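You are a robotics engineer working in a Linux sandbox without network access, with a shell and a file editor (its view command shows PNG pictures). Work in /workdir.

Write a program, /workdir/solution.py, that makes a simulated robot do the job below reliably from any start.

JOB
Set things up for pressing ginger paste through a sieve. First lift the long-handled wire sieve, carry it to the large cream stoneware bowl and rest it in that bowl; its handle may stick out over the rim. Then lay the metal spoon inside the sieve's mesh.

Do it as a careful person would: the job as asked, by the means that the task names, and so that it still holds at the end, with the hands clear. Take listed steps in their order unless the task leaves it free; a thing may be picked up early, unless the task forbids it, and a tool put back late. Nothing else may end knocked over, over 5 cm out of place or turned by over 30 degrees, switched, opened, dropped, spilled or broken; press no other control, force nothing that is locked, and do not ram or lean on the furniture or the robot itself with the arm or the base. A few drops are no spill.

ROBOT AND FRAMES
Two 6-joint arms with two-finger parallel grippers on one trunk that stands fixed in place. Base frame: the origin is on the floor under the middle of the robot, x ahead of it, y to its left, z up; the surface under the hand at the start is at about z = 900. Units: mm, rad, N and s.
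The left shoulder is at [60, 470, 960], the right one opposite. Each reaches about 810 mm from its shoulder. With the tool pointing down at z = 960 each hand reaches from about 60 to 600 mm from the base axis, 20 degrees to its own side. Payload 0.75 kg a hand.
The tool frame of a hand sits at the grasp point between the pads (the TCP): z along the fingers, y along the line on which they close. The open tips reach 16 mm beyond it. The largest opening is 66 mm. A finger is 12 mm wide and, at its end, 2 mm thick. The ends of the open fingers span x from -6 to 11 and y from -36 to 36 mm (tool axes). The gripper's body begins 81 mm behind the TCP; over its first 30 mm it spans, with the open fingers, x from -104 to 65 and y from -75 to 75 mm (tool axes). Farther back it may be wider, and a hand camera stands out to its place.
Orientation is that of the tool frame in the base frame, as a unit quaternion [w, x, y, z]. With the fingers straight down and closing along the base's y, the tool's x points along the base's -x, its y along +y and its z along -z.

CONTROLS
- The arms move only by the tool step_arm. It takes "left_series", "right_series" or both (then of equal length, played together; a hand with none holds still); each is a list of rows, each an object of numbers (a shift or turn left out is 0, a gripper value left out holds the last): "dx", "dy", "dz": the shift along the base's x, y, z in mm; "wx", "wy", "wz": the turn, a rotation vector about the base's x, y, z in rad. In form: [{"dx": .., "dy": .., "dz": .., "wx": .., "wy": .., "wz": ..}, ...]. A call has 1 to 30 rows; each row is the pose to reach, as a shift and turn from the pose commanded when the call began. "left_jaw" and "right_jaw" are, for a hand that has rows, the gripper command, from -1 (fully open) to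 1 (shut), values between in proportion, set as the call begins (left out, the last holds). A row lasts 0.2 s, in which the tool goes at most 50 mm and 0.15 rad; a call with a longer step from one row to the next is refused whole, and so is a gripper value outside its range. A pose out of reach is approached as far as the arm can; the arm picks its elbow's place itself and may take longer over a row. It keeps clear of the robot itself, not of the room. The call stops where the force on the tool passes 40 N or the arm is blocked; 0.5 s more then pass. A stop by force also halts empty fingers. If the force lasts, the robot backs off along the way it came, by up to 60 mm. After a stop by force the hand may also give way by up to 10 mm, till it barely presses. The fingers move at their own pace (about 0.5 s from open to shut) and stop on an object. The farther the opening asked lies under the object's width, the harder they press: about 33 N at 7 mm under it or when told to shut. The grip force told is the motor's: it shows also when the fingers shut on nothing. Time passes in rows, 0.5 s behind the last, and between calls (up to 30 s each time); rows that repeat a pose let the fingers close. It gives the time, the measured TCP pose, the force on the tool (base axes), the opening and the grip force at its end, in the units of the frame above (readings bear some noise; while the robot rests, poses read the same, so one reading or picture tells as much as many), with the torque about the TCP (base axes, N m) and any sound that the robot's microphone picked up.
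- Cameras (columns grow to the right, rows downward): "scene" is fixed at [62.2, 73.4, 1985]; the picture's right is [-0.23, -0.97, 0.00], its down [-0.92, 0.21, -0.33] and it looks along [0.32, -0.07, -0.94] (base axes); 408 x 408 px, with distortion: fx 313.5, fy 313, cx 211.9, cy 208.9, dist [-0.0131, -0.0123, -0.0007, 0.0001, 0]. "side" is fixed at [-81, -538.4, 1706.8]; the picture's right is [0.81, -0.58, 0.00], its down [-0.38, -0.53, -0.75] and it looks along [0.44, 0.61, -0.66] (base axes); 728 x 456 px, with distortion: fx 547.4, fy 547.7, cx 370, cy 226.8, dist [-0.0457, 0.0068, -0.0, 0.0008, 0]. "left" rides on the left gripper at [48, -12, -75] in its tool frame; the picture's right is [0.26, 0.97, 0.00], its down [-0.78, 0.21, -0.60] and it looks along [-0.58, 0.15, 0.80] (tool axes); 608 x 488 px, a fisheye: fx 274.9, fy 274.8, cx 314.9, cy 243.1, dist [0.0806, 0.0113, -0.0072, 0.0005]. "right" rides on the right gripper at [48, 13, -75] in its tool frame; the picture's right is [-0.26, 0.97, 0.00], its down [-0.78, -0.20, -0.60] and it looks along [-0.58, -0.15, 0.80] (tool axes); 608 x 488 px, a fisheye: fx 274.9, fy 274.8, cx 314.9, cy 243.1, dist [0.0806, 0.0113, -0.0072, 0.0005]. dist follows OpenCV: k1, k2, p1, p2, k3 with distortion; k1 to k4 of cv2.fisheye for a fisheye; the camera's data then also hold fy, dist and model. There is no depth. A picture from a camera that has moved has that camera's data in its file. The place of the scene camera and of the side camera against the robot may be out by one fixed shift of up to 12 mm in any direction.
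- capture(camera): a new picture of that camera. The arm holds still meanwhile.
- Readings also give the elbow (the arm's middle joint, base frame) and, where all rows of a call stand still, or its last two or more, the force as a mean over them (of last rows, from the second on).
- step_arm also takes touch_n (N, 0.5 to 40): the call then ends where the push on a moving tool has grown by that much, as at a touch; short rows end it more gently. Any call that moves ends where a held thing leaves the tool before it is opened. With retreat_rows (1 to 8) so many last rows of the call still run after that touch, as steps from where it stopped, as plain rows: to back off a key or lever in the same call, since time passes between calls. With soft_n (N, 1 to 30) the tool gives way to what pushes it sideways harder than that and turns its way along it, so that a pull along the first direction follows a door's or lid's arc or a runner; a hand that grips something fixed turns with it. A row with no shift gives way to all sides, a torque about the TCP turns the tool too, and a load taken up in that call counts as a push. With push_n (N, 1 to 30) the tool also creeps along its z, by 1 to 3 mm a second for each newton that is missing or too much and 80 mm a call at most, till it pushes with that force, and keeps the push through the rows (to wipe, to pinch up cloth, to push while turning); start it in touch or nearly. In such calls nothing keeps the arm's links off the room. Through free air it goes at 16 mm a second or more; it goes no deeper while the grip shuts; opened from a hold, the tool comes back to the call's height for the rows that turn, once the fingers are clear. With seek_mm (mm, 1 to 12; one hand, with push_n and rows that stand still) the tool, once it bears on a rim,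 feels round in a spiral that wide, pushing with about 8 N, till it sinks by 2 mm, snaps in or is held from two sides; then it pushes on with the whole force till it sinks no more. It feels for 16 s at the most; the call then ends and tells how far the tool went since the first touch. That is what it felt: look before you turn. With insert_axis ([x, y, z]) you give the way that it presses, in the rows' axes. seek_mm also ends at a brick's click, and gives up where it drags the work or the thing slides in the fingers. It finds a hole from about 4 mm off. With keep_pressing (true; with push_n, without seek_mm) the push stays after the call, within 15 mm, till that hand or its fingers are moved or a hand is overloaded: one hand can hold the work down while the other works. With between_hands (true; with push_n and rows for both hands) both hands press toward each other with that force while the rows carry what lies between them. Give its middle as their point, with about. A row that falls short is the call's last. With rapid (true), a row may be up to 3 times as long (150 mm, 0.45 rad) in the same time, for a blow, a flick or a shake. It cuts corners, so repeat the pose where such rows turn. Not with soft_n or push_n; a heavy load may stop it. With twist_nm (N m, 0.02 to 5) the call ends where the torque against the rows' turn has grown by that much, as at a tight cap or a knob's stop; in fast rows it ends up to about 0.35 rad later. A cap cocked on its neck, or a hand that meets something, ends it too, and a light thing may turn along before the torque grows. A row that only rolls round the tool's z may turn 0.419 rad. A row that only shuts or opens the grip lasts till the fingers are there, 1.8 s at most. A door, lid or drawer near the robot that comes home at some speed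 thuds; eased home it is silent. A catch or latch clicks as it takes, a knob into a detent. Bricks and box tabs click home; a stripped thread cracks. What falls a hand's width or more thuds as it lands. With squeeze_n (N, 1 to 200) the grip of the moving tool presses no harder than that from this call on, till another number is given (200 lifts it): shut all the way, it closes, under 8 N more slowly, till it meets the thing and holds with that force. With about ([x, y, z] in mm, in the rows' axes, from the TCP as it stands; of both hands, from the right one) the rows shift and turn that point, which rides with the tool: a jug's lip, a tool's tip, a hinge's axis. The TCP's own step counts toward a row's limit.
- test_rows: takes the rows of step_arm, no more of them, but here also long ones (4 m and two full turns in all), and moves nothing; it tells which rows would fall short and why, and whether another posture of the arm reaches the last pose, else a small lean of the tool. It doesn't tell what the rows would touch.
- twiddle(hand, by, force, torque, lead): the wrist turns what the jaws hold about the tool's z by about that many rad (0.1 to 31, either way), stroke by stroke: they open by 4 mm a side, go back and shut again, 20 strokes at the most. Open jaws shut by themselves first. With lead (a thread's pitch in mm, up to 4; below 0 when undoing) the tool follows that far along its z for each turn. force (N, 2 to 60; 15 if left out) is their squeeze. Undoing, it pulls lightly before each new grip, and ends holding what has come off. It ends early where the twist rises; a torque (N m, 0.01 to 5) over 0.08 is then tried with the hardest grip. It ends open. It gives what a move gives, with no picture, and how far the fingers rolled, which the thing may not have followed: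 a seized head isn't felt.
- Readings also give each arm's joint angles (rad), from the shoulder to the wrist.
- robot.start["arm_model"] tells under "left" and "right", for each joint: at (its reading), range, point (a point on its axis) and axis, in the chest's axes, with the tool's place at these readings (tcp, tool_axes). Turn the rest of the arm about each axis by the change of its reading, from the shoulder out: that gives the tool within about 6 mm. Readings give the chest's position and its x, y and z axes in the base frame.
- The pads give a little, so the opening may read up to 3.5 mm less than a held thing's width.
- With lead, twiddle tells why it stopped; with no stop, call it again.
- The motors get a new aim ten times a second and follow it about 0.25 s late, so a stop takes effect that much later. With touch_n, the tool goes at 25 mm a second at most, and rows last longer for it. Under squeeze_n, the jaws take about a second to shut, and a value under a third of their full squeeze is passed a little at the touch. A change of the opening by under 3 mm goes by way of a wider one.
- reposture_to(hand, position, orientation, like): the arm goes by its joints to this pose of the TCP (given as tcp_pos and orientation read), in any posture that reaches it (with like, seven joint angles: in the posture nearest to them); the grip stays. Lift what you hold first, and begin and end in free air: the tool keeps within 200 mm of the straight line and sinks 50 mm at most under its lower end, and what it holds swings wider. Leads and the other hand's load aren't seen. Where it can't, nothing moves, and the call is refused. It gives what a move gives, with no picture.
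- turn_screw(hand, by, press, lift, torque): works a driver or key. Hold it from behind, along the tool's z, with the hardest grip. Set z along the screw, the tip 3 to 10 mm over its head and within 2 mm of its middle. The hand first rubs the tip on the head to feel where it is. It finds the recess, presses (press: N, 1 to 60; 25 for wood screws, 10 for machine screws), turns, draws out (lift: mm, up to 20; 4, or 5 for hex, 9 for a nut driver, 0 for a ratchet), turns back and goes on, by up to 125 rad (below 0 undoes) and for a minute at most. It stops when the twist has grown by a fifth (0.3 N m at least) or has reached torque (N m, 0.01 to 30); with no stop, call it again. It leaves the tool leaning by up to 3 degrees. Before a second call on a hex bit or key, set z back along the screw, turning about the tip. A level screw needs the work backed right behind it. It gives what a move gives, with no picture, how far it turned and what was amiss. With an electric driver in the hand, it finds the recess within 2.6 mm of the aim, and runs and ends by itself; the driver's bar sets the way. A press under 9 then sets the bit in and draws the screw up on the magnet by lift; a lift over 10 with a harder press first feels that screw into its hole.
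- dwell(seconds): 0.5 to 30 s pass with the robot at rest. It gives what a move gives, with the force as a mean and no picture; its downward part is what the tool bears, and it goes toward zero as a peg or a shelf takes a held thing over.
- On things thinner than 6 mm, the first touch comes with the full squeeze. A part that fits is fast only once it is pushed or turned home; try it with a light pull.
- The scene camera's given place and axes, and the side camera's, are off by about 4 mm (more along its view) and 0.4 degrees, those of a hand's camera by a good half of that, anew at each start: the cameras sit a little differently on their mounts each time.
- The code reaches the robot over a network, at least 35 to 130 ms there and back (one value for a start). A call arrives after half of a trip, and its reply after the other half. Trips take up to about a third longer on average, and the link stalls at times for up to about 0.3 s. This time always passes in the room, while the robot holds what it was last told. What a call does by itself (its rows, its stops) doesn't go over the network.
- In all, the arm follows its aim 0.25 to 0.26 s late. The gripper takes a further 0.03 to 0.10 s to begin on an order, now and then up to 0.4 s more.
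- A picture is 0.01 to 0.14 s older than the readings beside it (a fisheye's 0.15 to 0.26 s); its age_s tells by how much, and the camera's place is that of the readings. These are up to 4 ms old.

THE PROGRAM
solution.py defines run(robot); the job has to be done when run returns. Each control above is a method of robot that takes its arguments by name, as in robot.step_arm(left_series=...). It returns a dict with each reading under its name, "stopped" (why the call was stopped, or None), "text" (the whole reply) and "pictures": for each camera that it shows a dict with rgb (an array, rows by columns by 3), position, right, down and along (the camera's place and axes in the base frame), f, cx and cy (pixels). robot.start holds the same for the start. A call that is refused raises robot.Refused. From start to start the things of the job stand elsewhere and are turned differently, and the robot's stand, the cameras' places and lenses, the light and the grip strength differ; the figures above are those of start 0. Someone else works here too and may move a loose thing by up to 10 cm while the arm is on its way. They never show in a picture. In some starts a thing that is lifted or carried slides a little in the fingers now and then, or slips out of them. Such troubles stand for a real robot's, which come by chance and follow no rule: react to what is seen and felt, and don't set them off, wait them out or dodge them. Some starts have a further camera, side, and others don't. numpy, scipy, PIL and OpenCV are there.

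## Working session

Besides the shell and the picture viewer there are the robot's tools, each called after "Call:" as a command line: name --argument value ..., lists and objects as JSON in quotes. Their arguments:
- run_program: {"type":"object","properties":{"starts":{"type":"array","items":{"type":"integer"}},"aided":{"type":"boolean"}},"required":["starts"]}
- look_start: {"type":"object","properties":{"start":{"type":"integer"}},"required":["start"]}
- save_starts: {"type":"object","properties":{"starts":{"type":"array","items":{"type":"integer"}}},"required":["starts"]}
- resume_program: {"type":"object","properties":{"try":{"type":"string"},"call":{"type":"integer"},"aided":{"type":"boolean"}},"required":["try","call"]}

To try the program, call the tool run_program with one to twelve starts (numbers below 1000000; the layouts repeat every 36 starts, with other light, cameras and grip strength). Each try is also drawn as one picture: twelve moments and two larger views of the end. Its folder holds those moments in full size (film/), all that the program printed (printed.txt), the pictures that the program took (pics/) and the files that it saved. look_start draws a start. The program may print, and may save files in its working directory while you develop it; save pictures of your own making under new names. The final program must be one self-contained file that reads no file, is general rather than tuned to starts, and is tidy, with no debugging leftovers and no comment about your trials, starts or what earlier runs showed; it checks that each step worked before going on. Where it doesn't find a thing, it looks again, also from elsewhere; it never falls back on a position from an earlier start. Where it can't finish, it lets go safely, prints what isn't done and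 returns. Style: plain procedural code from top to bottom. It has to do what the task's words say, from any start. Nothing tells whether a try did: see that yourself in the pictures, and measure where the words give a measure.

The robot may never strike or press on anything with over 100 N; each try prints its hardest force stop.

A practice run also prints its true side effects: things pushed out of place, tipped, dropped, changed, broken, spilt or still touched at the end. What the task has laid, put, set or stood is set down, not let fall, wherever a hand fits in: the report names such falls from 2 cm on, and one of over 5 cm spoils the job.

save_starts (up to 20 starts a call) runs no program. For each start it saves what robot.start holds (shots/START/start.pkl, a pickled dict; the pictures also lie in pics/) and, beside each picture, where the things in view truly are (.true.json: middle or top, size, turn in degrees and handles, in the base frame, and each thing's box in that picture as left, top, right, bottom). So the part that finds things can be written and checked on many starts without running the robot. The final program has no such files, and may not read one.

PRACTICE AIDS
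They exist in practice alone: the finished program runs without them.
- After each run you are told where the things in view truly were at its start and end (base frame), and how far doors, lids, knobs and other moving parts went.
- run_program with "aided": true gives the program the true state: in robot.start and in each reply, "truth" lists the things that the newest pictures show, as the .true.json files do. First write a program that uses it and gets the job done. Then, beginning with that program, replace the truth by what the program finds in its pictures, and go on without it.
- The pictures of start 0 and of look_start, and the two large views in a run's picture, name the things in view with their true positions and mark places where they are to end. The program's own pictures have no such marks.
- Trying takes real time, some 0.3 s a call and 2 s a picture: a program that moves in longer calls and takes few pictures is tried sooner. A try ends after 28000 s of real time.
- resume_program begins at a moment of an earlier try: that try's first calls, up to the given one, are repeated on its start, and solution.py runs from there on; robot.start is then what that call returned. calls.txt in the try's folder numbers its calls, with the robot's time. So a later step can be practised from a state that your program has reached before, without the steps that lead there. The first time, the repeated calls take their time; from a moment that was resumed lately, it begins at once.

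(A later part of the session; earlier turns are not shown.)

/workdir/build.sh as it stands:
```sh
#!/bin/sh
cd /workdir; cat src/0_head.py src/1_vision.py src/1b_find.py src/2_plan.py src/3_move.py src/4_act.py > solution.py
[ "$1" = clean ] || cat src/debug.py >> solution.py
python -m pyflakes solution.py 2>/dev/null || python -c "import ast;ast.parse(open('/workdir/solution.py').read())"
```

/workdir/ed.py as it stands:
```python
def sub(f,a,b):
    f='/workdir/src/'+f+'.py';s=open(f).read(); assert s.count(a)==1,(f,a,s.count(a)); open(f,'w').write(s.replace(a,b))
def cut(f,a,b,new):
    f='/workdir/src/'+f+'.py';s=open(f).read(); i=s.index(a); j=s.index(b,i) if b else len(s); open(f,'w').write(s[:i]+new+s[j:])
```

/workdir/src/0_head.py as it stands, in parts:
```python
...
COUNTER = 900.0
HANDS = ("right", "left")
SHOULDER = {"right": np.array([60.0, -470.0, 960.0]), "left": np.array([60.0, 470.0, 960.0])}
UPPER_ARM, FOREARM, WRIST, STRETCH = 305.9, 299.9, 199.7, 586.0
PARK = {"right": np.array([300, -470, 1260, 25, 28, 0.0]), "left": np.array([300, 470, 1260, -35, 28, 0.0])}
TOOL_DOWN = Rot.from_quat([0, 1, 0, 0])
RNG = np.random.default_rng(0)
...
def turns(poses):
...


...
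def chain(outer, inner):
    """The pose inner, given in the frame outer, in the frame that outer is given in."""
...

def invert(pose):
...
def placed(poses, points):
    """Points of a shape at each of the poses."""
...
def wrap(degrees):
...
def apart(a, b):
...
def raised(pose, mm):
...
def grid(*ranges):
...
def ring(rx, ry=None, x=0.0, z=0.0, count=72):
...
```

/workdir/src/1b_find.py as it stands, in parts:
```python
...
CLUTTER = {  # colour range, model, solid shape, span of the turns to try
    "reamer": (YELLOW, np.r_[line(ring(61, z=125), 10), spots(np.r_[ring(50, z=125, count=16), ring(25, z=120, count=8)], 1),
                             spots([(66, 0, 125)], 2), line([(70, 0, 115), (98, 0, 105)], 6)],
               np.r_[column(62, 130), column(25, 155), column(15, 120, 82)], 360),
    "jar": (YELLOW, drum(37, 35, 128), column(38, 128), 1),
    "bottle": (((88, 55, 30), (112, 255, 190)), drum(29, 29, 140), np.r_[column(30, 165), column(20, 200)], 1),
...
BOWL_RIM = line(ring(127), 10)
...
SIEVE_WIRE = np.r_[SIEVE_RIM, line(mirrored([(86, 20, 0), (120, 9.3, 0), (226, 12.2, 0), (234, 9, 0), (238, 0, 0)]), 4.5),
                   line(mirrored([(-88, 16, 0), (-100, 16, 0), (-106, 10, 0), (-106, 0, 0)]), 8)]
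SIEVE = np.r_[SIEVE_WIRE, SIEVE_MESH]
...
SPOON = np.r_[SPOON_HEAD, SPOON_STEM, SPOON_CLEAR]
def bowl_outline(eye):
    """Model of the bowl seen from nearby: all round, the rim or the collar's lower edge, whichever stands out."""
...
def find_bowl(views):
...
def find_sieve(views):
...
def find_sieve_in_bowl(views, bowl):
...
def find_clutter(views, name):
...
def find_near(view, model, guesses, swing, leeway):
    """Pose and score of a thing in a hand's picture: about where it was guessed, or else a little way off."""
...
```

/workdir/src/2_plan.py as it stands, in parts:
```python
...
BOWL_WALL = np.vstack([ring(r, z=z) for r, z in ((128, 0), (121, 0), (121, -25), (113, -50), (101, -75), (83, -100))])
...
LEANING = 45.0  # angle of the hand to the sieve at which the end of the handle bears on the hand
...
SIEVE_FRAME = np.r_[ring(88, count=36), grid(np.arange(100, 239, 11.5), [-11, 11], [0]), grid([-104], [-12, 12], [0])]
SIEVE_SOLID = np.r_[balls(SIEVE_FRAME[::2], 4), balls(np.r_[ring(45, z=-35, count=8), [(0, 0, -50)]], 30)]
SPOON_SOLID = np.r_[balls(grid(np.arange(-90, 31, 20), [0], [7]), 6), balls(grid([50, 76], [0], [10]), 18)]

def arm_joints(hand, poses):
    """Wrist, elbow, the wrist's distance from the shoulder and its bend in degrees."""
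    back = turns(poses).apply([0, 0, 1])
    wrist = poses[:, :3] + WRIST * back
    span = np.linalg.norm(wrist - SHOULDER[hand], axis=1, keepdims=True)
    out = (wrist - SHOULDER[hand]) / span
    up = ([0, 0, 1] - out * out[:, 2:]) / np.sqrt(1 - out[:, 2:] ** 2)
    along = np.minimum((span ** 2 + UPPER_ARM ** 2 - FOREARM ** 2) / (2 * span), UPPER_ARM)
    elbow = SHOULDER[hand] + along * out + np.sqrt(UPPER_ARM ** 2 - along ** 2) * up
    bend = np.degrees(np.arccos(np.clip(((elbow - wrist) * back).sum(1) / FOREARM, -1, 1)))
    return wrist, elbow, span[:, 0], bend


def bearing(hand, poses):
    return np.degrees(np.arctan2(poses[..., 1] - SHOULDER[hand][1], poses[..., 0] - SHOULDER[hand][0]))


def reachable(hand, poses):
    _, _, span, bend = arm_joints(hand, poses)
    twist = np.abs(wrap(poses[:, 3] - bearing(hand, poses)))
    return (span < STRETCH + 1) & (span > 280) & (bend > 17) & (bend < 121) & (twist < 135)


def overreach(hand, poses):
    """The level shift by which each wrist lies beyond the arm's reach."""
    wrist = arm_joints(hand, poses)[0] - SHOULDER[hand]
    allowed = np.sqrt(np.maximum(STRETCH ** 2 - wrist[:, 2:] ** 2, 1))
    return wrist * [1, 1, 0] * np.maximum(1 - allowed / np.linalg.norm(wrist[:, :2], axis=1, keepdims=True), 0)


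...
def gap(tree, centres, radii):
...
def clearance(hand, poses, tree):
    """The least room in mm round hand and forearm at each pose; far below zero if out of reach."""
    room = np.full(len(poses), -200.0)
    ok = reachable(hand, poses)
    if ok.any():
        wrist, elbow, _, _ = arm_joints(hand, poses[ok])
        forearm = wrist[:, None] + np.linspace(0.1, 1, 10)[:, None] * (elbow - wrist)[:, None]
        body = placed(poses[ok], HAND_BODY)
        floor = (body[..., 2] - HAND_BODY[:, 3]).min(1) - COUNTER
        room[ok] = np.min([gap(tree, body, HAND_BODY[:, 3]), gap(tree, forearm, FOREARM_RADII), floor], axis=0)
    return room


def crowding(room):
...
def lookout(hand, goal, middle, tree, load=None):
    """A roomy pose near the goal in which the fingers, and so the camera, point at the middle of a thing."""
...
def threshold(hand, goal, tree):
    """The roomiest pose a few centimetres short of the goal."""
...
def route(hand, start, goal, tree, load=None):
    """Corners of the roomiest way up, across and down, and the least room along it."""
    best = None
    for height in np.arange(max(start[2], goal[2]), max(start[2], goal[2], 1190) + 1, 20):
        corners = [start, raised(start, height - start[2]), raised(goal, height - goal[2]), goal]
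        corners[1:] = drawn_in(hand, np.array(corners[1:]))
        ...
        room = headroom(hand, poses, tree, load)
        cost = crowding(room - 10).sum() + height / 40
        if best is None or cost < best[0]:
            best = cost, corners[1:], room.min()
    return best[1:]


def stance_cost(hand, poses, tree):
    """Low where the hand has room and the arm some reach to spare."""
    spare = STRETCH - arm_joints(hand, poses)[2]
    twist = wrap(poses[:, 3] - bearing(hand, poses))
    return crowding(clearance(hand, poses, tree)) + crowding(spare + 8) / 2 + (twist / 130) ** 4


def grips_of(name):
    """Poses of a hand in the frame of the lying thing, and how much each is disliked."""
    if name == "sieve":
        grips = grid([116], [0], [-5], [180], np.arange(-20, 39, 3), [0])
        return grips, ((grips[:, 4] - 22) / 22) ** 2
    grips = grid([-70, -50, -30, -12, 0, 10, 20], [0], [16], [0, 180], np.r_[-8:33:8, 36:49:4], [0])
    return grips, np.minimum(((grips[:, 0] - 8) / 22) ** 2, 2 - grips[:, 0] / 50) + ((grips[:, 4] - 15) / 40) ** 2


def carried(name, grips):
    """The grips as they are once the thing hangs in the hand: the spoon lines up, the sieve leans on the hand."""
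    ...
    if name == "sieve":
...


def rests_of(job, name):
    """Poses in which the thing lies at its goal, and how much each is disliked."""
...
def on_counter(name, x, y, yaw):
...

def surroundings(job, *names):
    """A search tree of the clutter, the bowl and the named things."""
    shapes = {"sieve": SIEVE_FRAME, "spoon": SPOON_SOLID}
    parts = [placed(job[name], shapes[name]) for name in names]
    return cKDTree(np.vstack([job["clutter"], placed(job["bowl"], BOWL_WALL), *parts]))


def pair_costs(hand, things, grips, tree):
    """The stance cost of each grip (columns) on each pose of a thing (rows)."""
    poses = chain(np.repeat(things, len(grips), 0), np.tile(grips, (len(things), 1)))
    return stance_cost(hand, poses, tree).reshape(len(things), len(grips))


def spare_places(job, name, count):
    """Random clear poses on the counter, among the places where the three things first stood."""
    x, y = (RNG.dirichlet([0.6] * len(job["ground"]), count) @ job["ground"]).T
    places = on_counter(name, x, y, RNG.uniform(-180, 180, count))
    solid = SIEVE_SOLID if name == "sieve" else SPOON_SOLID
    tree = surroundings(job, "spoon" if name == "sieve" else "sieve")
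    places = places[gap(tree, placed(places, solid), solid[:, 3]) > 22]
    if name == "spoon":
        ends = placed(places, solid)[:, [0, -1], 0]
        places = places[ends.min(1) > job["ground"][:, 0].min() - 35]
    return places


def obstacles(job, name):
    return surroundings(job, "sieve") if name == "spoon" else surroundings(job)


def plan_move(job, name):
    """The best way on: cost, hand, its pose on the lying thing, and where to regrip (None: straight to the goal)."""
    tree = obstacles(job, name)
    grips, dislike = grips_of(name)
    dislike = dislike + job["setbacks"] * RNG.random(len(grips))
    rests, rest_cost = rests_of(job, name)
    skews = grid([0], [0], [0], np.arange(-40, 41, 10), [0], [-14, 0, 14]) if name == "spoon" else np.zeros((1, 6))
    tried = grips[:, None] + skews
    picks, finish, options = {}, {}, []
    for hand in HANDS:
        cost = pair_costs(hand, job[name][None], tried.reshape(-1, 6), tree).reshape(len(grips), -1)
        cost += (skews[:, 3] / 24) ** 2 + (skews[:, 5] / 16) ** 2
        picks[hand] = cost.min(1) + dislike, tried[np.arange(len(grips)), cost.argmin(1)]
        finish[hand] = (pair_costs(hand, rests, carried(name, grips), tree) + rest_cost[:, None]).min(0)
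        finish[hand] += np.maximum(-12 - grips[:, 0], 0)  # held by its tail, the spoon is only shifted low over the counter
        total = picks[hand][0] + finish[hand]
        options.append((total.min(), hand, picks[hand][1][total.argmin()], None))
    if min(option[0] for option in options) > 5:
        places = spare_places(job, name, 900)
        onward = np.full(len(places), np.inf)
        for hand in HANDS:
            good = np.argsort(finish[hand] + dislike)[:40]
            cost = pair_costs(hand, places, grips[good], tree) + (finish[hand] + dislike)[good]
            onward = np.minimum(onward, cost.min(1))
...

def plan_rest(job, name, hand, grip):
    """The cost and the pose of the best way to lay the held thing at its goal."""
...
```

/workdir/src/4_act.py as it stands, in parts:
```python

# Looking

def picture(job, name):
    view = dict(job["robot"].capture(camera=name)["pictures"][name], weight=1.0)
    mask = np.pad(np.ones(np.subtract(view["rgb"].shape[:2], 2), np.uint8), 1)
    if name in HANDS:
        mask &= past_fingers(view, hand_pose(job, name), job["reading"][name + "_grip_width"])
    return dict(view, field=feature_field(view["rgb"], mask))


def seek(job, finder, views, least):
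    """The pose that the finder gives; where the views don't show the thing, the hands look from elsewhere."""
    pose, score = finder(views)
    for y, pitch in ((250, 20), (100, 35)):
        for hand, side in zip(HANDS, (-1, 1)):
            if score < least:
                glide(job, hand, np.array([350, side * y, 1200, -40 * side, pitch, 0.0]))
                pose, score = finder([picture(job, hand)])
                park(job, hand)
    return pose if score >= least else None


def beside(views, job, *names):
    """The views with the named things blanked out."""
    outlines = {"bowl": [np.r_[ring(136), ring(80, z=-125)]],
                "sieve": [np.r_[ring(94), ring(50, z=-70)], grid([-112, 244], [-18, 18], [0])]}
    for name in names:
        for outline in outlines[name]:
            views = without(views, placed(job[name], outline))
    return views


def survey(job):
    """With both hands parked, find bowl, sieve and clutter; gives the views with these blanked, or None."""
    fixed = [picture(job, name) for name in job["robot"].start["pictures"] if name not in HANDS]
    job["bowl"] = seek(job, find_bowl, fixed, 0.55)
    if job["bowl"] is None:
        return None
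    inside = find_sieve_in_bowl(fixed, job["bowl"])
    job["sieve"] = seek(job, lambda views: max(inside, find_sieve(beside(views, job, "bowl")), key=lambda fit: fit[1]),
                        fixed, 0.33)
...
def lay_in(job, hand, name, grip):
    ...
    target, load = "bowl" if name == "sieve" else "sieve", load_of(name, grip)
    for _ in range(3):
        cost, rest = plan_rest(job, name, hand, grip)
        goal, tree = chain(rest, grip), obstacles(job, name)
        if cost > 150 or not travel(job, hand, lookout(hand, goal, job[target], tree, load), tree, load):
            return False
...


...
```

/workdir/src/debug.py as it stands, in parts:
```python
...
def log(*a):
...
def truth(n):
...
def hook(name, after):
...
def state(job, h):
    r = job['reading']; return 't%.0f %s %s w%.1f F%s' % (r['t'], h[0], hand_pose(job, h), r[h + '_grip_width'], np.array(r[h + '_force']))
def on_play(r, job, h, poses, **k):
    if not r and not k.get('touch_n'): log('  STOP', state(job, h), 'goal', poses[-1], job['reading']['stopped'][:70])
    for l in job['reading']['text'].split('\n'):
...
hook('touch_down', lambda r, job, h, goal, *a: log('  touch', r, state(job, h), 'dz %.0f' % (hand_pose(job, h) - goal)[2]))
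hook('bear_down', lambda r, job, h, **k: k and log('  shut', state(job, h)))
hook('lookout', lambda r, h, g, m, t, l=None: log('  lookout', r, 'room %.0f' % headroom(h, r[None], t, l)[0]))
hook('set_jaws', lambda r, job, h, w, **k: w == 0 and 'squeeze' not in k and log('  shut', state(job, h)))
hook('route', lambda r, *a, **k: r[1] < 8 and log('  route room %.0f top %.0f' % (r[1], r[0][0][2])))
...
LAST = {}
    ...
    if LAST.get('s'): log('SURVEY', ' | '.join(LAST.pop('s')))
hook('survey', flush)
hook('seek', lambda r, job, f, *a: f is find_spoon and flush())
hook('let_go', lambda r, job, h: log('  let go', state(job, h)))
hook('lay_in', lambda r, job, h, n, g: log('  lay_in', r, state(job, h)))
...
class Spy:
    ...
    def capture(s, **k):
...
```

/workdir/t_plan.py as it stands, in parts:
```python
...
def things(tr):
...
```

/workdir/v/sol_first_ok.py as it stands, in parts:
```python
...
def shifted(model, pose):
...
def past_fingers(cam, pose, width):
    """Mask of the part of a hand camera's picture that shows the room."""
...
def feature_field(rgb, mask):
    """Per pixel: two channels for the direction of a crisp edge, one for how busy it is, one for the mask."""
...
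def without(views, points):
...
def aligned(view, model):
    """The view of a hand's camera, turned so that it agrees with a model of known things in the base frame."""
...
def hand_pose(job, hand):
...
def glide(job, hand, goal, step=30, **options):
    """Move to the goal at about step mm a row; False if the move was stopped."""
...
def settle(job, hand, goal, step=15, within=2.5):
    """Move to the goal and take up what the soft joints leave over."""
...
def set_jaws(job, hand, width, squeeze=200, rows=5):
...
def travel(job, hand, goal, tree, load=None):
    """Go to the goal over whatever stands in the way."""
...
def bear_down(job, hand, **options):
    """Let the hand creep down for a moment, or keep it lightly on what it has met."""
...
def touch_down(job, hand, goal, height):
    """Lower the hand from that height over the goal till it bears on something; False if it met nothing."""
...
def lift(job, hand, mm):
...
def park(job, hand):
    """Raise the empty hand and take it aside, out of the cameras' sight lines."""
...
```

```bash
cd /workdir
python - <<'E'
from ed import *
cut('2_plan','def arm_joints','def bearing','''def arm_joints(hand, poses):
    """Wrist, elbow, the wrist's distance from the shoulder, and its bend and twist in degrees."""
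    _, across, back = turns(poses).as_matrix().transpose(2, 0, 1)
    wrist = poses[:, :3] + WRIST * back
    span = np.linalg.norm(wrist - SHOULDER[hand], axis=1, keepdims=True)
    out = (wrist - SHOULDER[hand]) / span
    up = ([0, 0, 1] - out * out[:, 2:]) / np.sqrt(1 - out[:, 2:] ** 2)
    along = np.minimum((span ** 2 + UPPER_ARM ** 2 - FOREARM ** 2) / (2 * span), UPPER_ARM)
    elbow = SHOULDER[hand] + along * out + np.sqrt(UPPER_ARM ** 2 - along ** 2) * up
    hinge = np.cross(back, wrist - elbow)
    bend = np.arctan2(np.linalg.norm(hinge, axis=1), ((elbow - wrist) * back).sum(1))
    twist = np.arctan2((np.cross(hinge, across) * back).sum(1), (hinge * across).sum(1))
    return wrist, elbow, span[:, 0], np.degrees(bend), np.degrees(twist)


''')
cut('2_plan','def reachable','def overreach','''def reachable(hand, poses):
    _, _, span, bend, twist = arm_joints(hand, poses)
    twist = np.maximum(np.abs(twist), np.abs(wrap(poses[:, 3] - bearing(hand, poses))))
    return (span < STRETCH + 1) & (span > 280) & (bend > 17) & (bend < 121) & (twist < 160)


''')
sub('2_plan','wrist, elbow, _, _ = arm_joints(hand, poses[ok])','wrist, elbow = arm_joints(hand, poses[ok])[:2]')
cut('2_plan','def stance_cost','def carried','''def stance_cost(hand, poses, tree):
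    """Low where the hand has room and the arm some reach and twist to spare."""
    _, _, span, _, twist = arm_joints(hand, poses)
    return crowding(clearance(hand, poses, tree)) + crowding(STRETCH - span + 8) / 2 + (twist / 140) ** 6


def grips_of(name):
    """Poses of a hand in the frame of the lying thing, and how much each is disliked."""
    if name == "sieve":
        grips = grid([116], [0], [-5], [180], np.arange(-5, 38, 3), [0])
        return grips, ((grips[:, 4] - 22) / 22) ** 2
    grips = grid([-70, -50, -30, -12, 0, 10, 20, 63], [0], [16], [0, 180], np.r_[-8:33:8, 36:53:4], [0])
    return grips, np.minimum(((grips[:, 0] - 8) / 22) ** 2, 2 + np.abs(grips[:, 0]) / 40) + ((grips[:, 4] - 15) / 40) ** 2


''')
cut('2_plan','def surroundings','def pair_costs','''def surroundings(job, *names):
    """A search tree of the clutter, the bowl and the named things."""
    shapes = {"sieve": SIEVE_FRAME, "spoon": SPOON_SOLID}
    parts = [placed(job[name], shapes[name]) for name in names if job[name] is not None]
    return cKDTree(np.vstack([job["clutter"], placed(job["bowl"], BOWL_WALL), *parts]))


def obstacles(job, name):
    return surroundings(job, "sieve") if name == "spoon" else surroundings(job)


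''')
cut('2_plan','def spare_places','def plan_rest','''def spare_places(job, name, count):
    """Random clear poses on the counter, among the places where the things first stood."""
    x, y = (RNG.dirichlet([0.6] * len(job["ground"]), count) @ job["ground"]).T
    places = on_counter(name, x, y, RNG.uniform(-180, 180, count))
    solid = SIEVE_SOLID if name == "sieve" else SPOON_SOLID
    points = placed(places, solid)
    clear = gap(surroundings(job, "spoon" if name == "sieve" else "sieve"), points, solid[:, 3]) > 22
    return places[clear & ((name == "sieve") | (points[..., 0].min(1) > job["ground"][:, 0].min() - 40))]


def plan_move(job, name):
    """The best way on: cost, hand, its pose on the lying thing, and where to regrip (None: straight to the goal)."""
    tree = obstacles(job, name)
    grips, dislike = grips_of(name)
    dislike = dislike + job["setbacks"] * RNG.random(len(grips))
    rests, rest_cost = rests_of(job, name)
    skews = grid([0], [0], [0], np.arange(-40, 41, 10), [0], [-28, -14, 0, 14, 28]) if name == "spoon" else np.zeros((1, 6))
    tried = grips[:, None] + skews
    loose = (name == "spoon") * (np.abs(grips[:, 0]) > 25)  # held by head or tail, it is only shifted low over the counter
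    picks, finish, options = {}, {}, []
    for hand in HANDS:
        cost = pair_costs(hand, job[name][None], tried.reshape(-1, 6), tree).reshape(len(grips), -1)
        cost += (skews[:, 3] / 24) ** 2 + (skews[:, 5] / 16) ** 2
        picks[hand] = cost.min(1) + dislike, tried[np.arange(len(grips)), cost.argmin(1)]
        finish[hand] = (pair_costs(hand, rests, carried(name, grips), tree) + rest_cost[:, None]).min(0) + 40 * loose
        total = picks[hand][0] + finish[hand]
        options.append((total.min(), hand, picks[hand][1][total.argmin()], None))
    places = spare_places(job, name, 2500)[:1200]
    if min(option[0] for option in options) > 5 and len(places):
        onward = np.full(len(places), np.inf)
        for hand in HANDS:
            good = np.argsort(finish[hand] + dislike)[:40]
            cost = pair_costs(hand, places, grips[good], tree) + (finish[hand] + dislike)[good]
            onward = np.minimum(onward, cost.min(1))
        order = np.argsort(onward)[:300]
        for hand in HANDS:
            good = np.argsort(picks[hand][0])[:50]
            total = pair_costs(hand, places[order], grips[good], tree) + picks[hand][0][good] + onward[order, None] + 2.5
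            place, grip = np.unravel_index(total.argmin(), total.shape)
            options.append((total.min(), hand, picks[hand][1][good[grip]], places[order[place]]))
    return min(options, key=lambda option: option[0])


''')
E
OMP_NUM_THREADS=1 python t_plan2.py "[0,2,3,6,11,14,15,22,25,26,28,35]"
```

```text
 0 D=685 9.8s
   sieve 0.6 right s116 y180 t19 room 33 -> rest [-115.   17.    0.] hand [1029.   65.   28.    0.] room 21
   spoon 4.9 right s10 y10 t36 room 29 -> VIA [ 411. -102.  -64.]
   spoon 1.0 left s10 y0 t36 room 29 -> rest [160. -28.   8.] hand [993.  40.  -8.   0.] room 32
 2 D=707 10.7s
   sieve 0.6 right s116 y180 t22 room 34 -> rest [-125.   17.    0.] hand [1029.   55.   28.   -0.] room 21
   spoon 11.1 right s10 y0 t24 room 29 -> VIA [405. -97. -87.]
   spoon 5.8 left s10 y10 t44 room 12 -> rest [160. -20.   7.] hand [992.  32.   8.   0.] room 29
 3 D=871 4.2s
   sieve 3.2 right s116 y180 t22 room 34 -> VIA [471.  -4. 178.]
   sieve 0.5 left s116 y180 t22 room 38 -> rest [160.  17.   0.] hand [1029.  -20.   28.   -0.] room 21
   spoon 2.0 left s0 y-20 t44 room 24 -> rest [180. -28.   0.] hand [1000.  -20.   -1.    0.] room 30
 6 D=626 5.3s
   sieve 0.6 right s116 y180 t22 room 34 -> rest [-130.   17.    0.] hand [1029.   50.   28.   -0.] room 21
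   spoon 5.0 right s10 y-10 t44 room 20 -> rest [150. -12.  27.] hand [994.   4.  16.  17.] room 15
11 D=679 9.0s
   sieve 0.6 right s116 y180 t22 room 34 -> rest [-120.   17.    0.] hand [1029.   60.   28.   -0.] room 21
   spoon 7.4 right s10 y10 t24 room 32 -> VIA [ 403. -113.  -65.]
   spoon 3.7 left s10 y0 t36 room 9 -> rest [160. -28.   8.] hand [993.  35.  -8.   0.] room 32
14 D=707 15.5s
   sieve 0.6 right s116 y180 t22 room 34 -> rest [-125.   17.    0.] hand [1029.   55.   28.   -0.] room 21
   spoon 19.6 right s0 y10 t44 room 20 -> VIA [ 408. -237.   80.]
   spoon 10.0 right s10 y190 t24 room 32 -> VIA [420. -89. -75.]
   spoon 6.3 left s20 y0 t36 room 5 -> rest [180. -28.   0.] hand [986.  55.  -9.   0.] room 38
15 D=714 9.4s
   sieve 0.6 right s116 y180 t22 room 34 -> rest [-120.   17.    0.] hand [1029.   60.   28.   -0.] room 21
   spoon 24.5 right s63 y220 t52 room 1 -> VIA [402. -73. -72.]
   spoon 1.1 left s10 y0 t32 room 18 -> rest [170. -28.   4.] hand [993.  48. -13.  -0.] room 37
22 D=725 9.7s
   sieve 0.6 right s116 y180 t22 room 34 -> rest [-120.   17.    0.] hand [1029.   60.   28.   -0.] room 21
   spoon 12.9 right s63 y210 t48 room 13 -> VIA [ 364.  -54. -103.]
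   spoon 1.2 left s20 y0 t32 room 20 -> rest [170. -28.   4.] hand [986.  48. -13.  -0.] room 38
25 D=647 6.3s
   sieve 0.6 right s116 y180 t22 room 34 -> rest [-120.   17.    0.] hand [1029.   60.   28.   -0.] room 21
   spoon 5.7 right s-12 y0 t48 room 17 -> rest [160. -12.  24.] hand [1005.   24.   18.   17.] room 13
26 D=674 8.9s
   sieve 0.6 right s116 y180 t22 room 34 -> rest [-125.   17.    0.] hand [1029.   55.   28.   -0.] room 21
   spoon 8.1 right s10 y0 t32 room 30 -> VIA [ 470. -162.  149.]
   spoon 4.6 right s-12 y180 t40 room 28 -> rest [  0. -28.   0.] hand [981.  55.  51.   0.] room 12
28 D=793 6.1s
   sieve 3.2 right s116 y180 t22 room 34 -> VIA [476.  -8. 177.]
   sieve 0.5 left s116 y180 t22 room 38 -> rest [145.  17.   0.] hand [1029.  -35.   28.   -0.] room 21
   spoon 13.7 left s20 y40 t36 room 3 -> rest [-180.  -28.   -0.] hand [986. -35.  -9.   0.] room 38
35 D=806 4.2s
   sieve 3.2 right s116 y180 t22 room 34 -> VIA [408.  11. 179.]
   sieve 0.6 left s116 y180 t22 room 38 -> rest [150.  17.   0.] hand [1029.  -30.   28.    0.] room 21
   spoon 2.0 left s0 y-20 t44 room 24 -> rest [-180.  -28.   -0.] hand [1000.  -30.   -1.   -0.] room 30
```

```bash
cd /workdir && grep -h "held thing" -r runs/*/log.txt runs/*/printed.txt runs/*/calls.txt 2>/dev/null | cut -c1-260 | sort | uniq | head -5; ls runs/017_start0 runs/017_start0/pics; cat p5.py | head -60; cat runs/023*/log.txt | head -30
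```

```text
STOP t110 r [586 -36 1086 92 50 -20] w0.0 F[15 9 8] goal [577 -41 1118 94 52 -23] stopped in row 7 (right hand): the held thing left the tool; the comma
STOP t127 r [478 -133 973 43 20 -0] w0.0 F[-2 -1 -1] goal [480 -136 971 43 20 -0] stopped in row 7 (right hand): the held thing left the tool; the comma
STOP t143 r [392 -361 934 95 46 -0] w21.2 F[0 2 0] goal [392 -361 933 94 46 0] stopped in row 6 (right hand): the held thing left the tool; the comma
STOP t156 r [464 -109 972 30 20 0] w0.0 F[-10 -10 -6] goal [465 -108 974 30 21 0] stopped in row 3 (right hand): the held thing left the tool; the comma
STOP t178 r [608 -34 1078 88 55 -20] w0.0 F[15 8 6] goal [599 -37 1098 90 56 -22] stopped in row 6 (right hand): the held thing left the tool; the comma
runs/017_start0:
calls.txt
film
film.png
fit12.npz
fit15.npz
fit24.npz
fit45.npz
fit48.npz
fit58.npz
log.txt
pics
printed.txt
solution.py

runs/017_start0/pics:
000_left.json
000_left.png
000_right.json
000_right.png
000_scene.json
000_scene.png
000_side.json
000_side.png
006_scene.json
006_scene.png
007_side.json
007_side.png
008_right.json
008_right.png
009_left.json
009_left.png
014_right.json
014_right.png
018_right.json
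018_right.png
030_right.json
030_right.png
048_scene.json
048_scene.png
049_side.json
049_side.png
050_right.json
050_right.png
051_left.json
051_left.png
056_right.json
056_right.png
060_right.json
060_right.png
073_right.json
073_right.png
086_right.json
086_right.png
090_scene.json
090_scene.png
091_side.json
091_side.png
092_right.json
092_right.png
093_left.json
093_left.png
def run(robot):
    job={'robot':robot,'reading':robot.start};h='right'
    def W():return job['reading'][h+'_grip_width'],job['reading'][h+'_grasp_force']
    robot.capture(camera=h);print(hand_pose(job,h),truth('spoon'),W())
    for sq in (200,12,5,2):
        set_jaws(job,h,0,squeeze=sq);print(sq,W())
    set_jaws(job,h,30);print(job['reading']['text'][-200:]);robot.capture(camera=h);print(truth('spoon'))
    for sq in (200,12,5,2):
        set_jaws(job,h,0,squeeze=sq);print(sq,W())
    robot.capture(camera=h)
END sieve [342 132 997 -112 17 0] spoon [387 -155 900 74 0 4] bowl [356 147]
```

```bash
cd /workdir && grep -l "t143 r \[392" -r runs/*/log.txt | while read f; do echo $f; grep -B8 -A5 "t143 r \[392" $f | cut -c1-200; done; cat runs/023*/printed.txt | head -20; grep -h "grasp\|force" runs/022*/printed.txt | head; cat runs/022*/printed.txt | head -30 | cut -c1-200
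```

```text
runs/019_start6/log.txt
shut t50 r [402 -332 1055 90 31 -0] w21.1 F[2 0 -10]
shut t88 r [398 -346 1055 91 31 -0] w24.3 F[-1 1 -5]
STOP t115 r [391 -361 946 95 46 -1] w54.4 F[-7 2 -9] goal [392 -361 933 94 46 0] stopped in row 6 (right hand): the arm was blocked; the commanded pose
short [-2 0 13 1 -0 -1] of [392 -361 933 94 46 0]
shut t126 r [393 -362 1025 95 46 -0] w22.9 F[4 -0 -6]
STOP t143 r [392 -361 934 95 46 -0] w21.2 F[0 2 0] goal [392 -361 933 94 46 0] stopped in row 6 (right hand): the held thing left the tool; the comma
END sieve [383 -226 1013 -89 5 -0] spoon [647 -118 900 85 0 0] bowl [450 20]
[ 425. -173.  963.   54.    6.   -1.] [ 431. -163.  953.   61.    2.   91.] (0.0, 30.6)
200 (0.0, 29.8)
12 (0.0, 29.9)
5 (0.0, 30.0)
2 (0.0, 30.0)
right_elbow: [182.1, -372.8, 1223.0]
right joints allow a turn about the tool's z of: [3.316, -2.793]
chest position: [-0.0, 0.1, 960.2]
chest axes: [[1.0, 0.0, 0.0], [0.0, 1.0, 0.0], [0.0, 0.0, 1.0]]
[ 387. -155.  900.   74.    0.    4.]
200 (0.0, 25.7)
12 (0.0, 26.0)
5 (0.0, 25.6)
2 (0.0, 25.7)
-12 5 0 z917 w0.0 lift 0.0 | 0.0 | 0.0 p2 r91
0 5 0 z917 w0.0 lift 0.0 | 0.0 | 0.0 p4 r92
10 5 0 z916 w0.0 lift 0.0 | 0.0 | 0.0 p2 r92
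20 5 0 z917 w2.5 lift 2.5 | 2.5 | 2.7 p0 r30
-12 25 0 z920 w7.2 lift 7.2 | 7.2 | 7.5 p0 r6
0 25 0 z920 w5.3 lift 4.8 | 4.8 | 5.1 p0 r29
10 25 0 z920 w3.2 lift 3.2 | 3.2 | 3.4 p0 r20
20 25 0 z920 w3.6 lift 3.5 | 3.5 | 3.8 p0 r21
-12 36 0 z921 w6.5 lift 1.4 | 1.4 | 1.8 p7 r93
0 36 0 z919 w5.3 lift 5.3 | 5.3 | 5.7 p0 r15
10 36 0 z921 w3.8 lift 3.8 | 3.6 | 4.0 p0 r23
20 36 0 z921 w4.2 lift 4.2 | 4.0 | 4.3 p-2 r17
-12 45 0 z921 w1.4 lift 1.4 | 1.4 | 1.8 p0 r93
0 45 0 z918 w4.9 lift 4.9 | 4.8 | 5.2 p2 r27
10 45 0 z917 w4.2 lift 4.0 | 4.0 | 4.3 p0 r25
20 45 0 z920 w4.2 lift 4.2 | 4.2 | 4.5 p-2 r20
```

```bash
cd /workdir && python - <<'E'
from ed import *
sub('2_plan','cost = crowding(room - 10).sum() + height / 40','cost = crowding(room - 10).sum() + height / 15')
sub('3_move','''    for _ in range(3):
        if not glide(job, hand, goal, step):
            return False
        if np''','''    for attempt in range(3):
        if not glide(job, hand, goal, step):
            stretched = arm_joints(hand, hand_pose(job, hand)[None])[2][0] > STRETCH - 16
            if attempt or not stretched:  # near full stretch, friction alone can pass for a push
                return False
        elif np''')
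open('/workdir/src/4_act.py','w').write('''

# Looking

def picture(job, name):
    view = dict(job["robot"].capture(camera=name)["pictures"][name], weight=1.0)
    mask = np.pad(np.ones(np.subtract(view["rgb"].shape[:2], 2), np.uint8), 1)
    if name in HANDS:
        mask &= past_fingers(view, hand_pose(job, name), job["reading"][name + "_grip_width"])
    return dict(view, field=feature_field(view["rgb"], mask))


def room_views(job):
    return [picture(job, name) for name in job["robot"].start["pictures"] if name not in HANDS]


def seek(job, finder, views, least):
    """The pose that the finder gives; where the views don't show the thing, the hands look from elsewhere."""
    pose, score = finder(views)
    for y, pitch in ((250, 20), (100, 35)):
        for hand, side in zip(HANDS, (-1, 1)):
            if score < least:
                glide(job, hand, np.array([350, side * y, 1200, -40 * side, pitch, 0.0]))
                pose, score = finder([picture(job, hand)])
                park(job, hand)
    return pose if score >= least else None


def beside(views, job, *names):
    """The views with the named things blanked out."""
    outlines = {"bowl": [np.r_[ring(136), ring(80, z=-125)]],
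                "sieve": [np.r_[ring(94), ring(50, z=-70)], grid([-112, 244], [-18, 18], [0])]}
    for name in names:
        for outline in outlines[name]:
            views = without(views, placed(job[name], outline))
    return views


def survey(job):
    """Park the hands and find bowl, sieve and clutter; gives the room's views with these blanked, or None."""
    for hand in HANDS:
        park(job, hand)
    fixed = room_views(job)
    job["bowl"] = seek(job, find_bowl, fixed, 0.55)
    if job["bowl"] is None:
        return None
    inside = find_sieve_in_bowl(fixed, job["bowl"])
    job["sieve"] = seek(job, lambda views: max(inside, find_sieve(beside(views, job, "bowl")), key=lambda fit: fit[1]),
                        fixed, 0.33)
    if job["sieve"] is None:
        return None
    marks = np.r_[shifted(BOWL_RIM, job["bowl"]), shifted(SIEVE_WIRE, job["sieve"])]
    views = beside(fixed + [aligned(picture(job, hand), marks) for hand in HANDS], job, "bowl", "sieve")
    job["clutter"] = np.zeros((0, 3))
    for name in ("reamer", "jar", "bottle", "pan", "tub", "tub"):
        pose, score = find_clutter(views, name)
        if score > 0.3:
            solid = placed(pose, CLUTTER[name][2])
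            job["clutter"], views = np.r_[job["clutter"], solid], without(views, solid)
    return views[:len(fixed)]


def sight(job, hand, name):
    """Where the hand's camera sees the thing, near where it is thought to be; None if it isn't there."""
    view, pose = picture(job, hand), job[name]
    if name == "bowl":
        search = bowl_outline(view["position"] - pose[:3]), [pose * [1, 1, 1, 0, 0, 0]], 0, 6
    elif name == "spoon":
        search = SPOON, [on_counter(name, *pose[[0, 1, 3]])], 32, 1.5
    elif in_bowl(job):
        search = SIEVE, [np.r_[pose[:2], COUNTER + 97, pose[3], 16.5, 0]], 16, 6
    else:
        upright = on_counter(name, *pose[[0, 1, 3]])
        search = SIEVE, [upright, upright + [0, 0, 7, 0, -15, 0]], 24, 5
    pose, score = find_near(view, *search)
    if name == "spoon":
        pose[4:] = 0
    return pose if score > 0.18 else None


def in_bowl(job):
    return apart(job["sieve"], job["bowl"]) < 45


def shift_all(job, name, seen):
    """Bring the places from the room's cameras into line with where a hand sees one of the things."""
    shift = (seen - job[name]) * [1, 1, 0, 0, 0, 0]
    for key in ("bowl", "sieve", "spoon", "via"):
        if job[key] is not None:
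            job[key] = job[key] + shift
    job["clutter"], job[name] = job["clutter"] + shift[:3], seen


def bowl_marks(job):
    return [find_bowl([view]) for view in room_views(job)]


def follow_bowl(job, name):
    """Shift the goal of the named thing as far as the room's cameras have seen the bowl move; True if it has."""
    marks = bowl_marks(job)
    score, old, new = max(((min(a[1], b[1]), a[0], b[0]) for a, b in zip(job["marks"], marks)), key=lambda mark: mark[0])
    if score < 0.45 or apart(old, new) < 10:
        return False
    job["marks"] = marks
    for key in ("bowl", "sieve") if name == "spoon" else ("bowl",):
        job[key] = job[key] + (new - old) * [1, 1, 0, 0, 0, 0]
    return True


# Handling

def holds(job, hand, name):
    """A spoon gripped on its edge is too thin to show in the opening, but it raises the grip force."""
    width, force = job["reading"][hand + "_grip_width"], job["reading"][hand + "_grasp_force"]
    if name == "sieve":
        return 16 < width < 34
    return 0.8 < width < 42 or (width < 42 and force > 1.07 * job["idle force"][hand])


def unmoved(seen, pose, mm):
    change = np.abs(wrap(seen - pose))
    return apart(seen, pose) < mm and change[3] < 12 and change[4] < 20


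def inspect_goal(job, hand, name, grip):
    """Look at where the thing is to go with the hand still empty; gives the pose seen, or None."""
    target, tree = TARGET[name], surroundings(job, "sieve")
    goal = chain(plan_rest(job, name, hand, carried(name, grip))[1], carried(name, grip))
    job["lookout"] = lookout(hand, goal, job[target], tree)
    if not travel(job, hand, job["lookout"], tree):
        return None
    job["marks"] = bowl_marks(job)
    seen = sight(job, hand, target)
    if seen is None or apart(seen, job[target]) > 45:
        return None
    shift_all(job, target, seen)
    return seen


def approach(job, hand, name, grip):
    """Bring the hand close to the thing, correcting its place on the way; False if it isn't found there."""
    tree = surroundings(job, "sieve")
    middle = chain(job[name], [50 if name == "sieve" else 20, 0, 0, 0, 0, 0])
    if not travel(job, hand, lookout(hand, chain(job[name], grip), middle, tree), tree):
        return False
    for look in range(4):
        seen = sight(job, hand, name)
        if seen is None or not unmoved(seen, job[name], 22 if look else 45):
            return False
        steady = look and apart(chain(seen, grip), chain(job[name], grip)) < 10
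        shift_all(job, name, seen)
        if steady:
            return True
        if not settle(job, hand, threshold(hand, chain(seen, grip), obstacles(job, name)), 20):
            return False
    return False


def hanging(pose):
    """The height of the hand at which the mesh just meets the counter while the sieve leans on the hand."""
    return COUNTER + 75 + 117 * np.sin(np.radians(LEANING - pose[4]))


def grip_sieve(job, hand, grip):
    """Raise the handle in a light grip, so that it turns till its end bears on the hand, and only then grip hard."""
    goal = chain(job["sieve"], grip)
    set_jaws(job, hand, 54, rows=2)
    if not (settle(job, hand, goal, 10) and set_jaws(job, hand, 0, squeeze=12) and holds(job, hand, "sieve")):
        return False
    settle(job, hand, raised(goal, hanging(goal) + 6 - goal[2]), 10)
    return set_jaws(job, hand, 0)


def grip_spoon(job, hand, grip):
    """Shut the fingers in two stages, with their tips kept on the counter."""
    width = 40 if grip[0] > 30 else 8
    set_jaws(job, hand, min(width + 32, 66), rows=2)
    return (touch_down(job, hand, chain(job["spoon"], grip), 12)
            and bear_down(job, hand, **{hand + "_jaw": 1 - (width + 8) / 33})
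            and bear_down(job, hand, **{hand + "_jaw": 1}))


def pick_up(job, hand, name, grip):
    """Shut the hand on the thing and lift it a little; True if it is held."""
    shut = grip_sieve(job, hand, grip) if name == "sieve" else grip_spoon(job, hand, grip)
    if not (shut and holds(job, hand, name)):
        return False
    lift(job, hand, 35)
    return holds(job, hand, name)


def load_of(name, grip):
    """The held thing as balls in the hand's frame; the sieve may hang a little lower than it should."""
    solid, sags = (SIEVE_SOLID, (0, 9)) if name == "sieve" else (SPOON_SOLID, (0,))
    return np.vstack([np.c_[placed(invert(carried(name, grip) + [0, 0, 0, 0, sag, 0]), solid), solid[:, 3]] for sag in sags])


def carry(job, hand, name, grip, goal):
    return travel(job, hand, goal, obstacles(job, name), load_of(name, grip)) and holds(job, hand, name)


def let_go(job, hand):
    """Ease the grip so that the thing settles, then open and draw the hand off."""
    set_jaws(job, hand, 0, squeeze=2)
    set_jaws(job, hand, min(job["reading"][hand + "_grip_width"] + 22, 66))
    lift(job, hand, 70)


def set_aside(job, hand, name, grip, place):
    """Set the held thing down on the counter."""
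    goal = chain(place, np.r_[grip[:3], carried(name, grip)[3], grip[4:]])
    height = hanging(goal) - goal[2] if name == "sieve" else 0
    for _ in range(2):
        if holds(job, hand, name) and not carry(job, hand, name, grip, raised(goal, height + 28)):
            lift(job, hand, 30)
        else:
            break
    if holds(job, hand, name) and name == "sieve":
        settle(job, hand, raised(goal, height - 12), 10)
        set_jaws(job, hand, 0, squeeze=5)
        settle(job, hand, goal, 8)
    elif holds(job, hand, name):
        touch_down(job, hand, goal, 14)
    let_go(job, hand)


def lay_in(job, hand, name, grip):
    """Carry the held thing over its goal and lower it in; False if it didn't get there."""
    for _ in range(4):
        cost, rest = plan_rest(job, name, hand, carried(name, grip))
        goal = chain(rest, carried(name, grip))
        if cost > 150 or not carry(job, hand, name, grip, raised(goal, 135 if name == "sieve" else 75)):
            return False
        if follow_bowl(job, name):
            continue
        job["laid"] = rest
        if name == "spoon":
            return settle(job, hand, goal, 10) and holds(job, hand, name)
        return touch_down(job, hand, goal, 20) and holds(job, hand, name)
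    return False


def move(job, name):
    """One go at the thing: to its goal, or to where it can be gripped better; True if it was let go at its goal."""
    cost, hand, grip, job["via"] = plan_move(job, name)
    if cost > 150:
        return False
    set_jaws(job, hand, 0)
    job["idle force"][hand] = job["reading"][hand + "_grasp_force"]
    set_jaws(job, hand, 66, rows=2)
    aim = inspect_goal(job, hand, name, grip) if job["via"] is None else job[TARGET[name]]
    if aim is None or not approach(job, hand, name, grip):
        return False
    home = job[name]
    held = pick_up(job, hand, name, grip)
    if held and job["via"] is not None:
        set_aside(job, hand, name, grip, job["via"])
        return False
    shift_all(job, TARGET[name], aim)
    if held and lay_in(job, hand, name, grip):
        let_go(job, hand)
        if name == "spoon":
            travel(job, hand, job["lookout"], surroundings(job, "sieve"))
            picture(job, hand)
        return True
    job["setbacks"] += 1
    set_aside(job, hand, name, grip, home)
    return False


def run(robot):
    job = {"robot": robot, "reading": robot.start, "setbacks": 0, "idle force": {}, "via": None}
    for _ in range(9):
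        views = survey(job)
        if views is None:
            break
        if in_bowl(job) and job.get("done"):
            print("done")
            return
        job["spoon"] = seek(job, find_spoon, views, 0.2)
        if job["spoon"] is None:
            break
        job.setdefault("ground", np.array([job["bowl"], job["spoon"], chain(job["sieve"], [-60, 0, 0, 0, 0, 0]),
                                           chain(job["sieve"], [150, 0, 0, 0, 0, 0])])[:, :2])
        if in_bowl(job):
            job["done"] = move(job, "spoon")
        else:
            move(job, "sieve")
    print("not done")
''')
sub('0_head','TOOL_DOWN =','TARGET = {"sieve": "bowl", "spoon": "sieve"}\nTOOL_DOWN =')
sub('debug',"hook('bear_down', lambda r, job, h, **k: k and log('  shut', state(job, h)))","hook('bear_down', lambda r, job, h, **k: k.get(h + '_jaw') == 1 and log('  shut', state(job, h)))")
sub('debug',"hook('set_jaws', lambda r, job, h, w, **k: w == 0 and 'squeeze' not in k and log('  shut', state(job, h)))","hook('set_jaws', lambda r, job, h, w, **k: w == 0 and k.get('squeeze', 12) == 12 and hand_pose(job, h)[2] < 1150 and log('  shut', state(job, h)))")
sub('debug',"w%.1f F%s' % (r['t'], h[0], hand_pose(job, h), r[h + '_grip_width'], np.array(r[h + '_force']))","w%.1f g%.0f F%s' % (r['t'], h[0], hand_pose(job, h), r[h + '_grip_width'], r[h + '_grasp_force'], np.array(r[h + '_force']))")
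sub('debug',"if not r and not k.get('touch_n'): log('  STOP', state(job, h), 'goal', poses[-1], job['reading']['stopped'][:70])","if not r: log('  STOP', state(job, h), 'goal', poses[-1], str(job['reading']['stopped'])[16:75])")
sub('debug',"hook('survey', flush)","hook('survey', flush)\nhook('follow_bowl', lambda r, job, n: log('  follow', r, ' | '.join(LAST.pop('s', [])), 'held', wrap(chain(invert(truth(n)), hand_pose(job, LAST['h']))), 'pic', LAST['pic']))\nhook('inspect_goal', lambda r, job, h, n, g: (LAST.update(h=h), log('  marks', ' | '.join(LAST.pop('s', [])))))")
E
./build.sh && echo ok
```

```text
ok
```

Call:
run_program --starts '[2,3,6,7]' --aided true

```text
start 2: the program ran to its end; ended at 260 s after 131 calls; force stops 0; side effects: none; picture: runs/024_start2/film.png
truly, at the start (base frame, mm): sieve middle [400.0, -180.0, 946.0], turned -90.0 degrees; stoneware mixing bowl middle [450.0, 120.0, 962.0], turned -90.0 degrees; spoon middle [569.0, -116.0, 909.0], turned 63.0 degrees; batter tub lid middle [473.0, -485.0, 1105.0], turned -90.0 degrees; batter tub middle [473.0, -485.0, 1003.0], turned -90.0 degrees; yellow citrus reamer middle [574.0, -287.0, 1030.0], turned -90.0 degrees; spare tub lid middle [627.0, -659.0, 1107.0], turned -90.0 degrees; juicer cup middle [566.0, -286.0, 961.0], turned -90.0 degrees; spare tub middle [627.0, -662.0, 1004.0], turned -90.0 degrees
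truly, at the end (base frame, mm): sieve middle [399.0, 63.0, 988.0], turned -139.0 degrees; stoneware mixing bowl middle [450.0, 119.0, 962.0], turned -88.0 degrees; spoon middle [413.0, 98.0, 982.0], turned 13.0 degrees; batter tub lid middle [473.0, -485.0, 1105.0], turned -90.0 degrees; batter tub middle [473.0, -485.0, 1003.0], turned -90.0 degrees; spare tub lid middle [627.0, -659.0, 1107.0], turned -90.0 degrees; yellow citrus reamer middle [574.0, -287.0, 1030.0], turned -90.0 degrees
truly, parts that move: hand soap pump slides from 0 (shut) to 12 (open) mm: -0 at the start, -0 to -0 on the way, -0 at the end; front lid clip turns from 0 (shut) to 110 (open) degrees: 0 at the start, 0 to 0 on the way, 0 at the end; left lid clip turns from 0 (shut) to 110 (open) degrees: 0 at the start, 0 to 0 on the way, 0 at the end
done

start 3: the program ran to its end; ended at 461 s after 226 calls; force stops 1, the hardest at 40 N; side effects: none; picture: runs/024_start3/film.png
truly, at the start (base frame, mm): sieve middle [450.0, -30.0, 946.0], turned -90.0 degrees; stoneware mixing bowl middle [450.0, 309.0, 962.0], turned -83.0 degrees; spoon middle [630.0, 70.0, 909.0], turned 0.0 degrees; batter tub lid middle [523.0, -335.0, 1105.0], turned -90.0 degrees; batter tub middle [523.0, -335.0, 1003.0], turned -90.0 degrees; spare tub lid middle [677.0, -509.0, 1107.0], turned -90.0 degrees; spare tub middle [677.0, -512.0, 1004.0], turned -90.0 degrees
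truly, at the end (base frame, mm): sieve middle [388.0, 283.0, 987.0], turned -152.0 degrees; stoneware mixing bowl middle [453.0, 311.0, 962.0], turned -88.0 degrees; spoon middle [418.0, 307.0, 982.0], turned 25.0 degrees; batter tub lid middle [523.0, -335.0, 1105.0], turned -90.0 degrees; batter tub middle [523.0, -335.0, 1003.0], turned -90.0 degrees; spare tub lid middle [677.0, -509.0, 1107.0], turned -90.0 degrees
truly, parts that move: hand soap pump slides from 0 (shut) to 12 (open) mm: -0 at the start, -0 to -0 on the way, -0 at the end; front lid clip turns from 0 (shut) to 110 (open) degrees: 0 at the start, 0 to 0 on the way, 0 at the end; left lid clip turns from 0 (shut) to 110 (open) degrees: 0 at the start, 0 to 0 on the way, 0 at the end
not done

start 6: the program ran to its end; ended at 228 s after 125 calls; force stops 0; side effects: sieve was dropped, not set down; sieve was let fall 5 cm into its place; picture: runs/024_start6/film.png
truly, at the start (base frame, mm): sieve middle [400.0, -280.0, 946.0], turned -90.0 degrees; stoneware mixing bowl middle [450.0, 20.0, 962.0], turned -90.0 degrees; spoon middle [647.0, -118.0, 909.0], turned 85.0 degrees; yellow citrus reamer middle [574.0, -387.0, 1030.0], turned -90.0 degrees; batter tub lid middle [473.0, -585.0, 1105.0], turned -90.0 degrees; juicer cup middle [566.0, -386.0, 961.0], turned -90.0 degrees
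truly, at the end (base frame, mm): sieve middle [464.0, -63.0, 989.0], turned -81.0 degrees; stoneware mixing bowl middle [453.0, 18.0, 962.0], turned -94.0 degrees; spoon middle [415.0, -12.0, 979.0], turned 41.0 degrees; batter tub lid middle [473.0, -585.0, 1105.0], turned -90.0 degrees; batter tub middle [473.0, -585.0, 1003.0], turned -90.0 degrees; yellow citrus reamer middle [574.0, -387.0, 1030.0], turned -90.0 degrees; juicer cup middle [566.0, -386.0, 961.0], turned -90.0 degrees
truly, parts that move: hand soap pump slides from 0 (shut) to 12 (open) mm: -0 at the start, -0 to -0 on the way, -0 at the end; front lid clip turns from 0 (shut) to 110 (open) degrees: 0 at the start, 0 to 0 on the way, 0 at the end; left lid clip turns from 0 (shut) to 110 (open) degrees: 0 at the start, 0 to 0 on the way, 0 at the end
done

start 7: the program ran to its end; ended at 175 s after 98 calls; force stops 0; side effects: sieve was let fall 3 cm into its place; picture: runs/024_start7/film.png
truly, at the start (base frame, mm): sieve middle [350.0, -230.0, 946.0], turned -90.0 degrees; stoneware mixing bowl middle [360.0, 114.0, 962.0], turned -86.0 degrees; spoon middle [585.0, -90.0, 909.0], turned -75.0 degrees; yellow citrus reamer middle [524.0, -337.0, 1030.0], turned -90.0 degrees; juicer cup middle [516.0, -337.0, 961.0], turned -90.0 degrees; batter tub lid middle [423.0, -535.0, 1105.0], turned -90.0 degrees; hand soap pump middle [675.0, -186.0, 1091.0], slid to -0.0 (shut 0.0, open 12.0); gold jar lid middle [644.0, -253.0, 1022.0], turned -70.0 degrees; batter tub middle [423.0, -535.0, 1003.0], turned -90.0 degrees; ginger paste jar middle [644.0, -253.0, 962.0], turned -70.0 degrees
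truly, at the end (base frame, mm): sieve middle [376.0, 26.0, 990.0], turned -81.0 degrees; stoneware mixing bowl middle [362.0, 111.0, 962.0], turned -90.0 degrees; spoon middle [374.0, 126.0, 964.0], turned -104.0 degrees; batter tub lid middle [423.0, -535.0, 1105.0], turned -90.0 degrees; batter tub middle [423.0, -535.0, 1003.0], turned -90.0 degrees; yellow citrus reamer middle [524.0, -337.0, 1030.0], turned -90.0 degrees; spare tub lid middle [577.0, -709.0, 1107.0], turned -90.0 degrees; juicer cup middle [516.0, -337.0, 961.0], turned -90.0 degrees
truly, parts that move: hand soap pump slides from 0 (shut) to 12 (open) mm: -0 at the start, -0 to -0 on the way, -0 at the end; front lid clip turns from 0 (shut) to 110 (open) degrees: 0 at the start, 0 to 0 on the way, 0 at the end; left lid clip turns from 0 (shut) to 110 (open) degrees: 0 at the start, 0 to 0 on the way, 0 at the end
done
```

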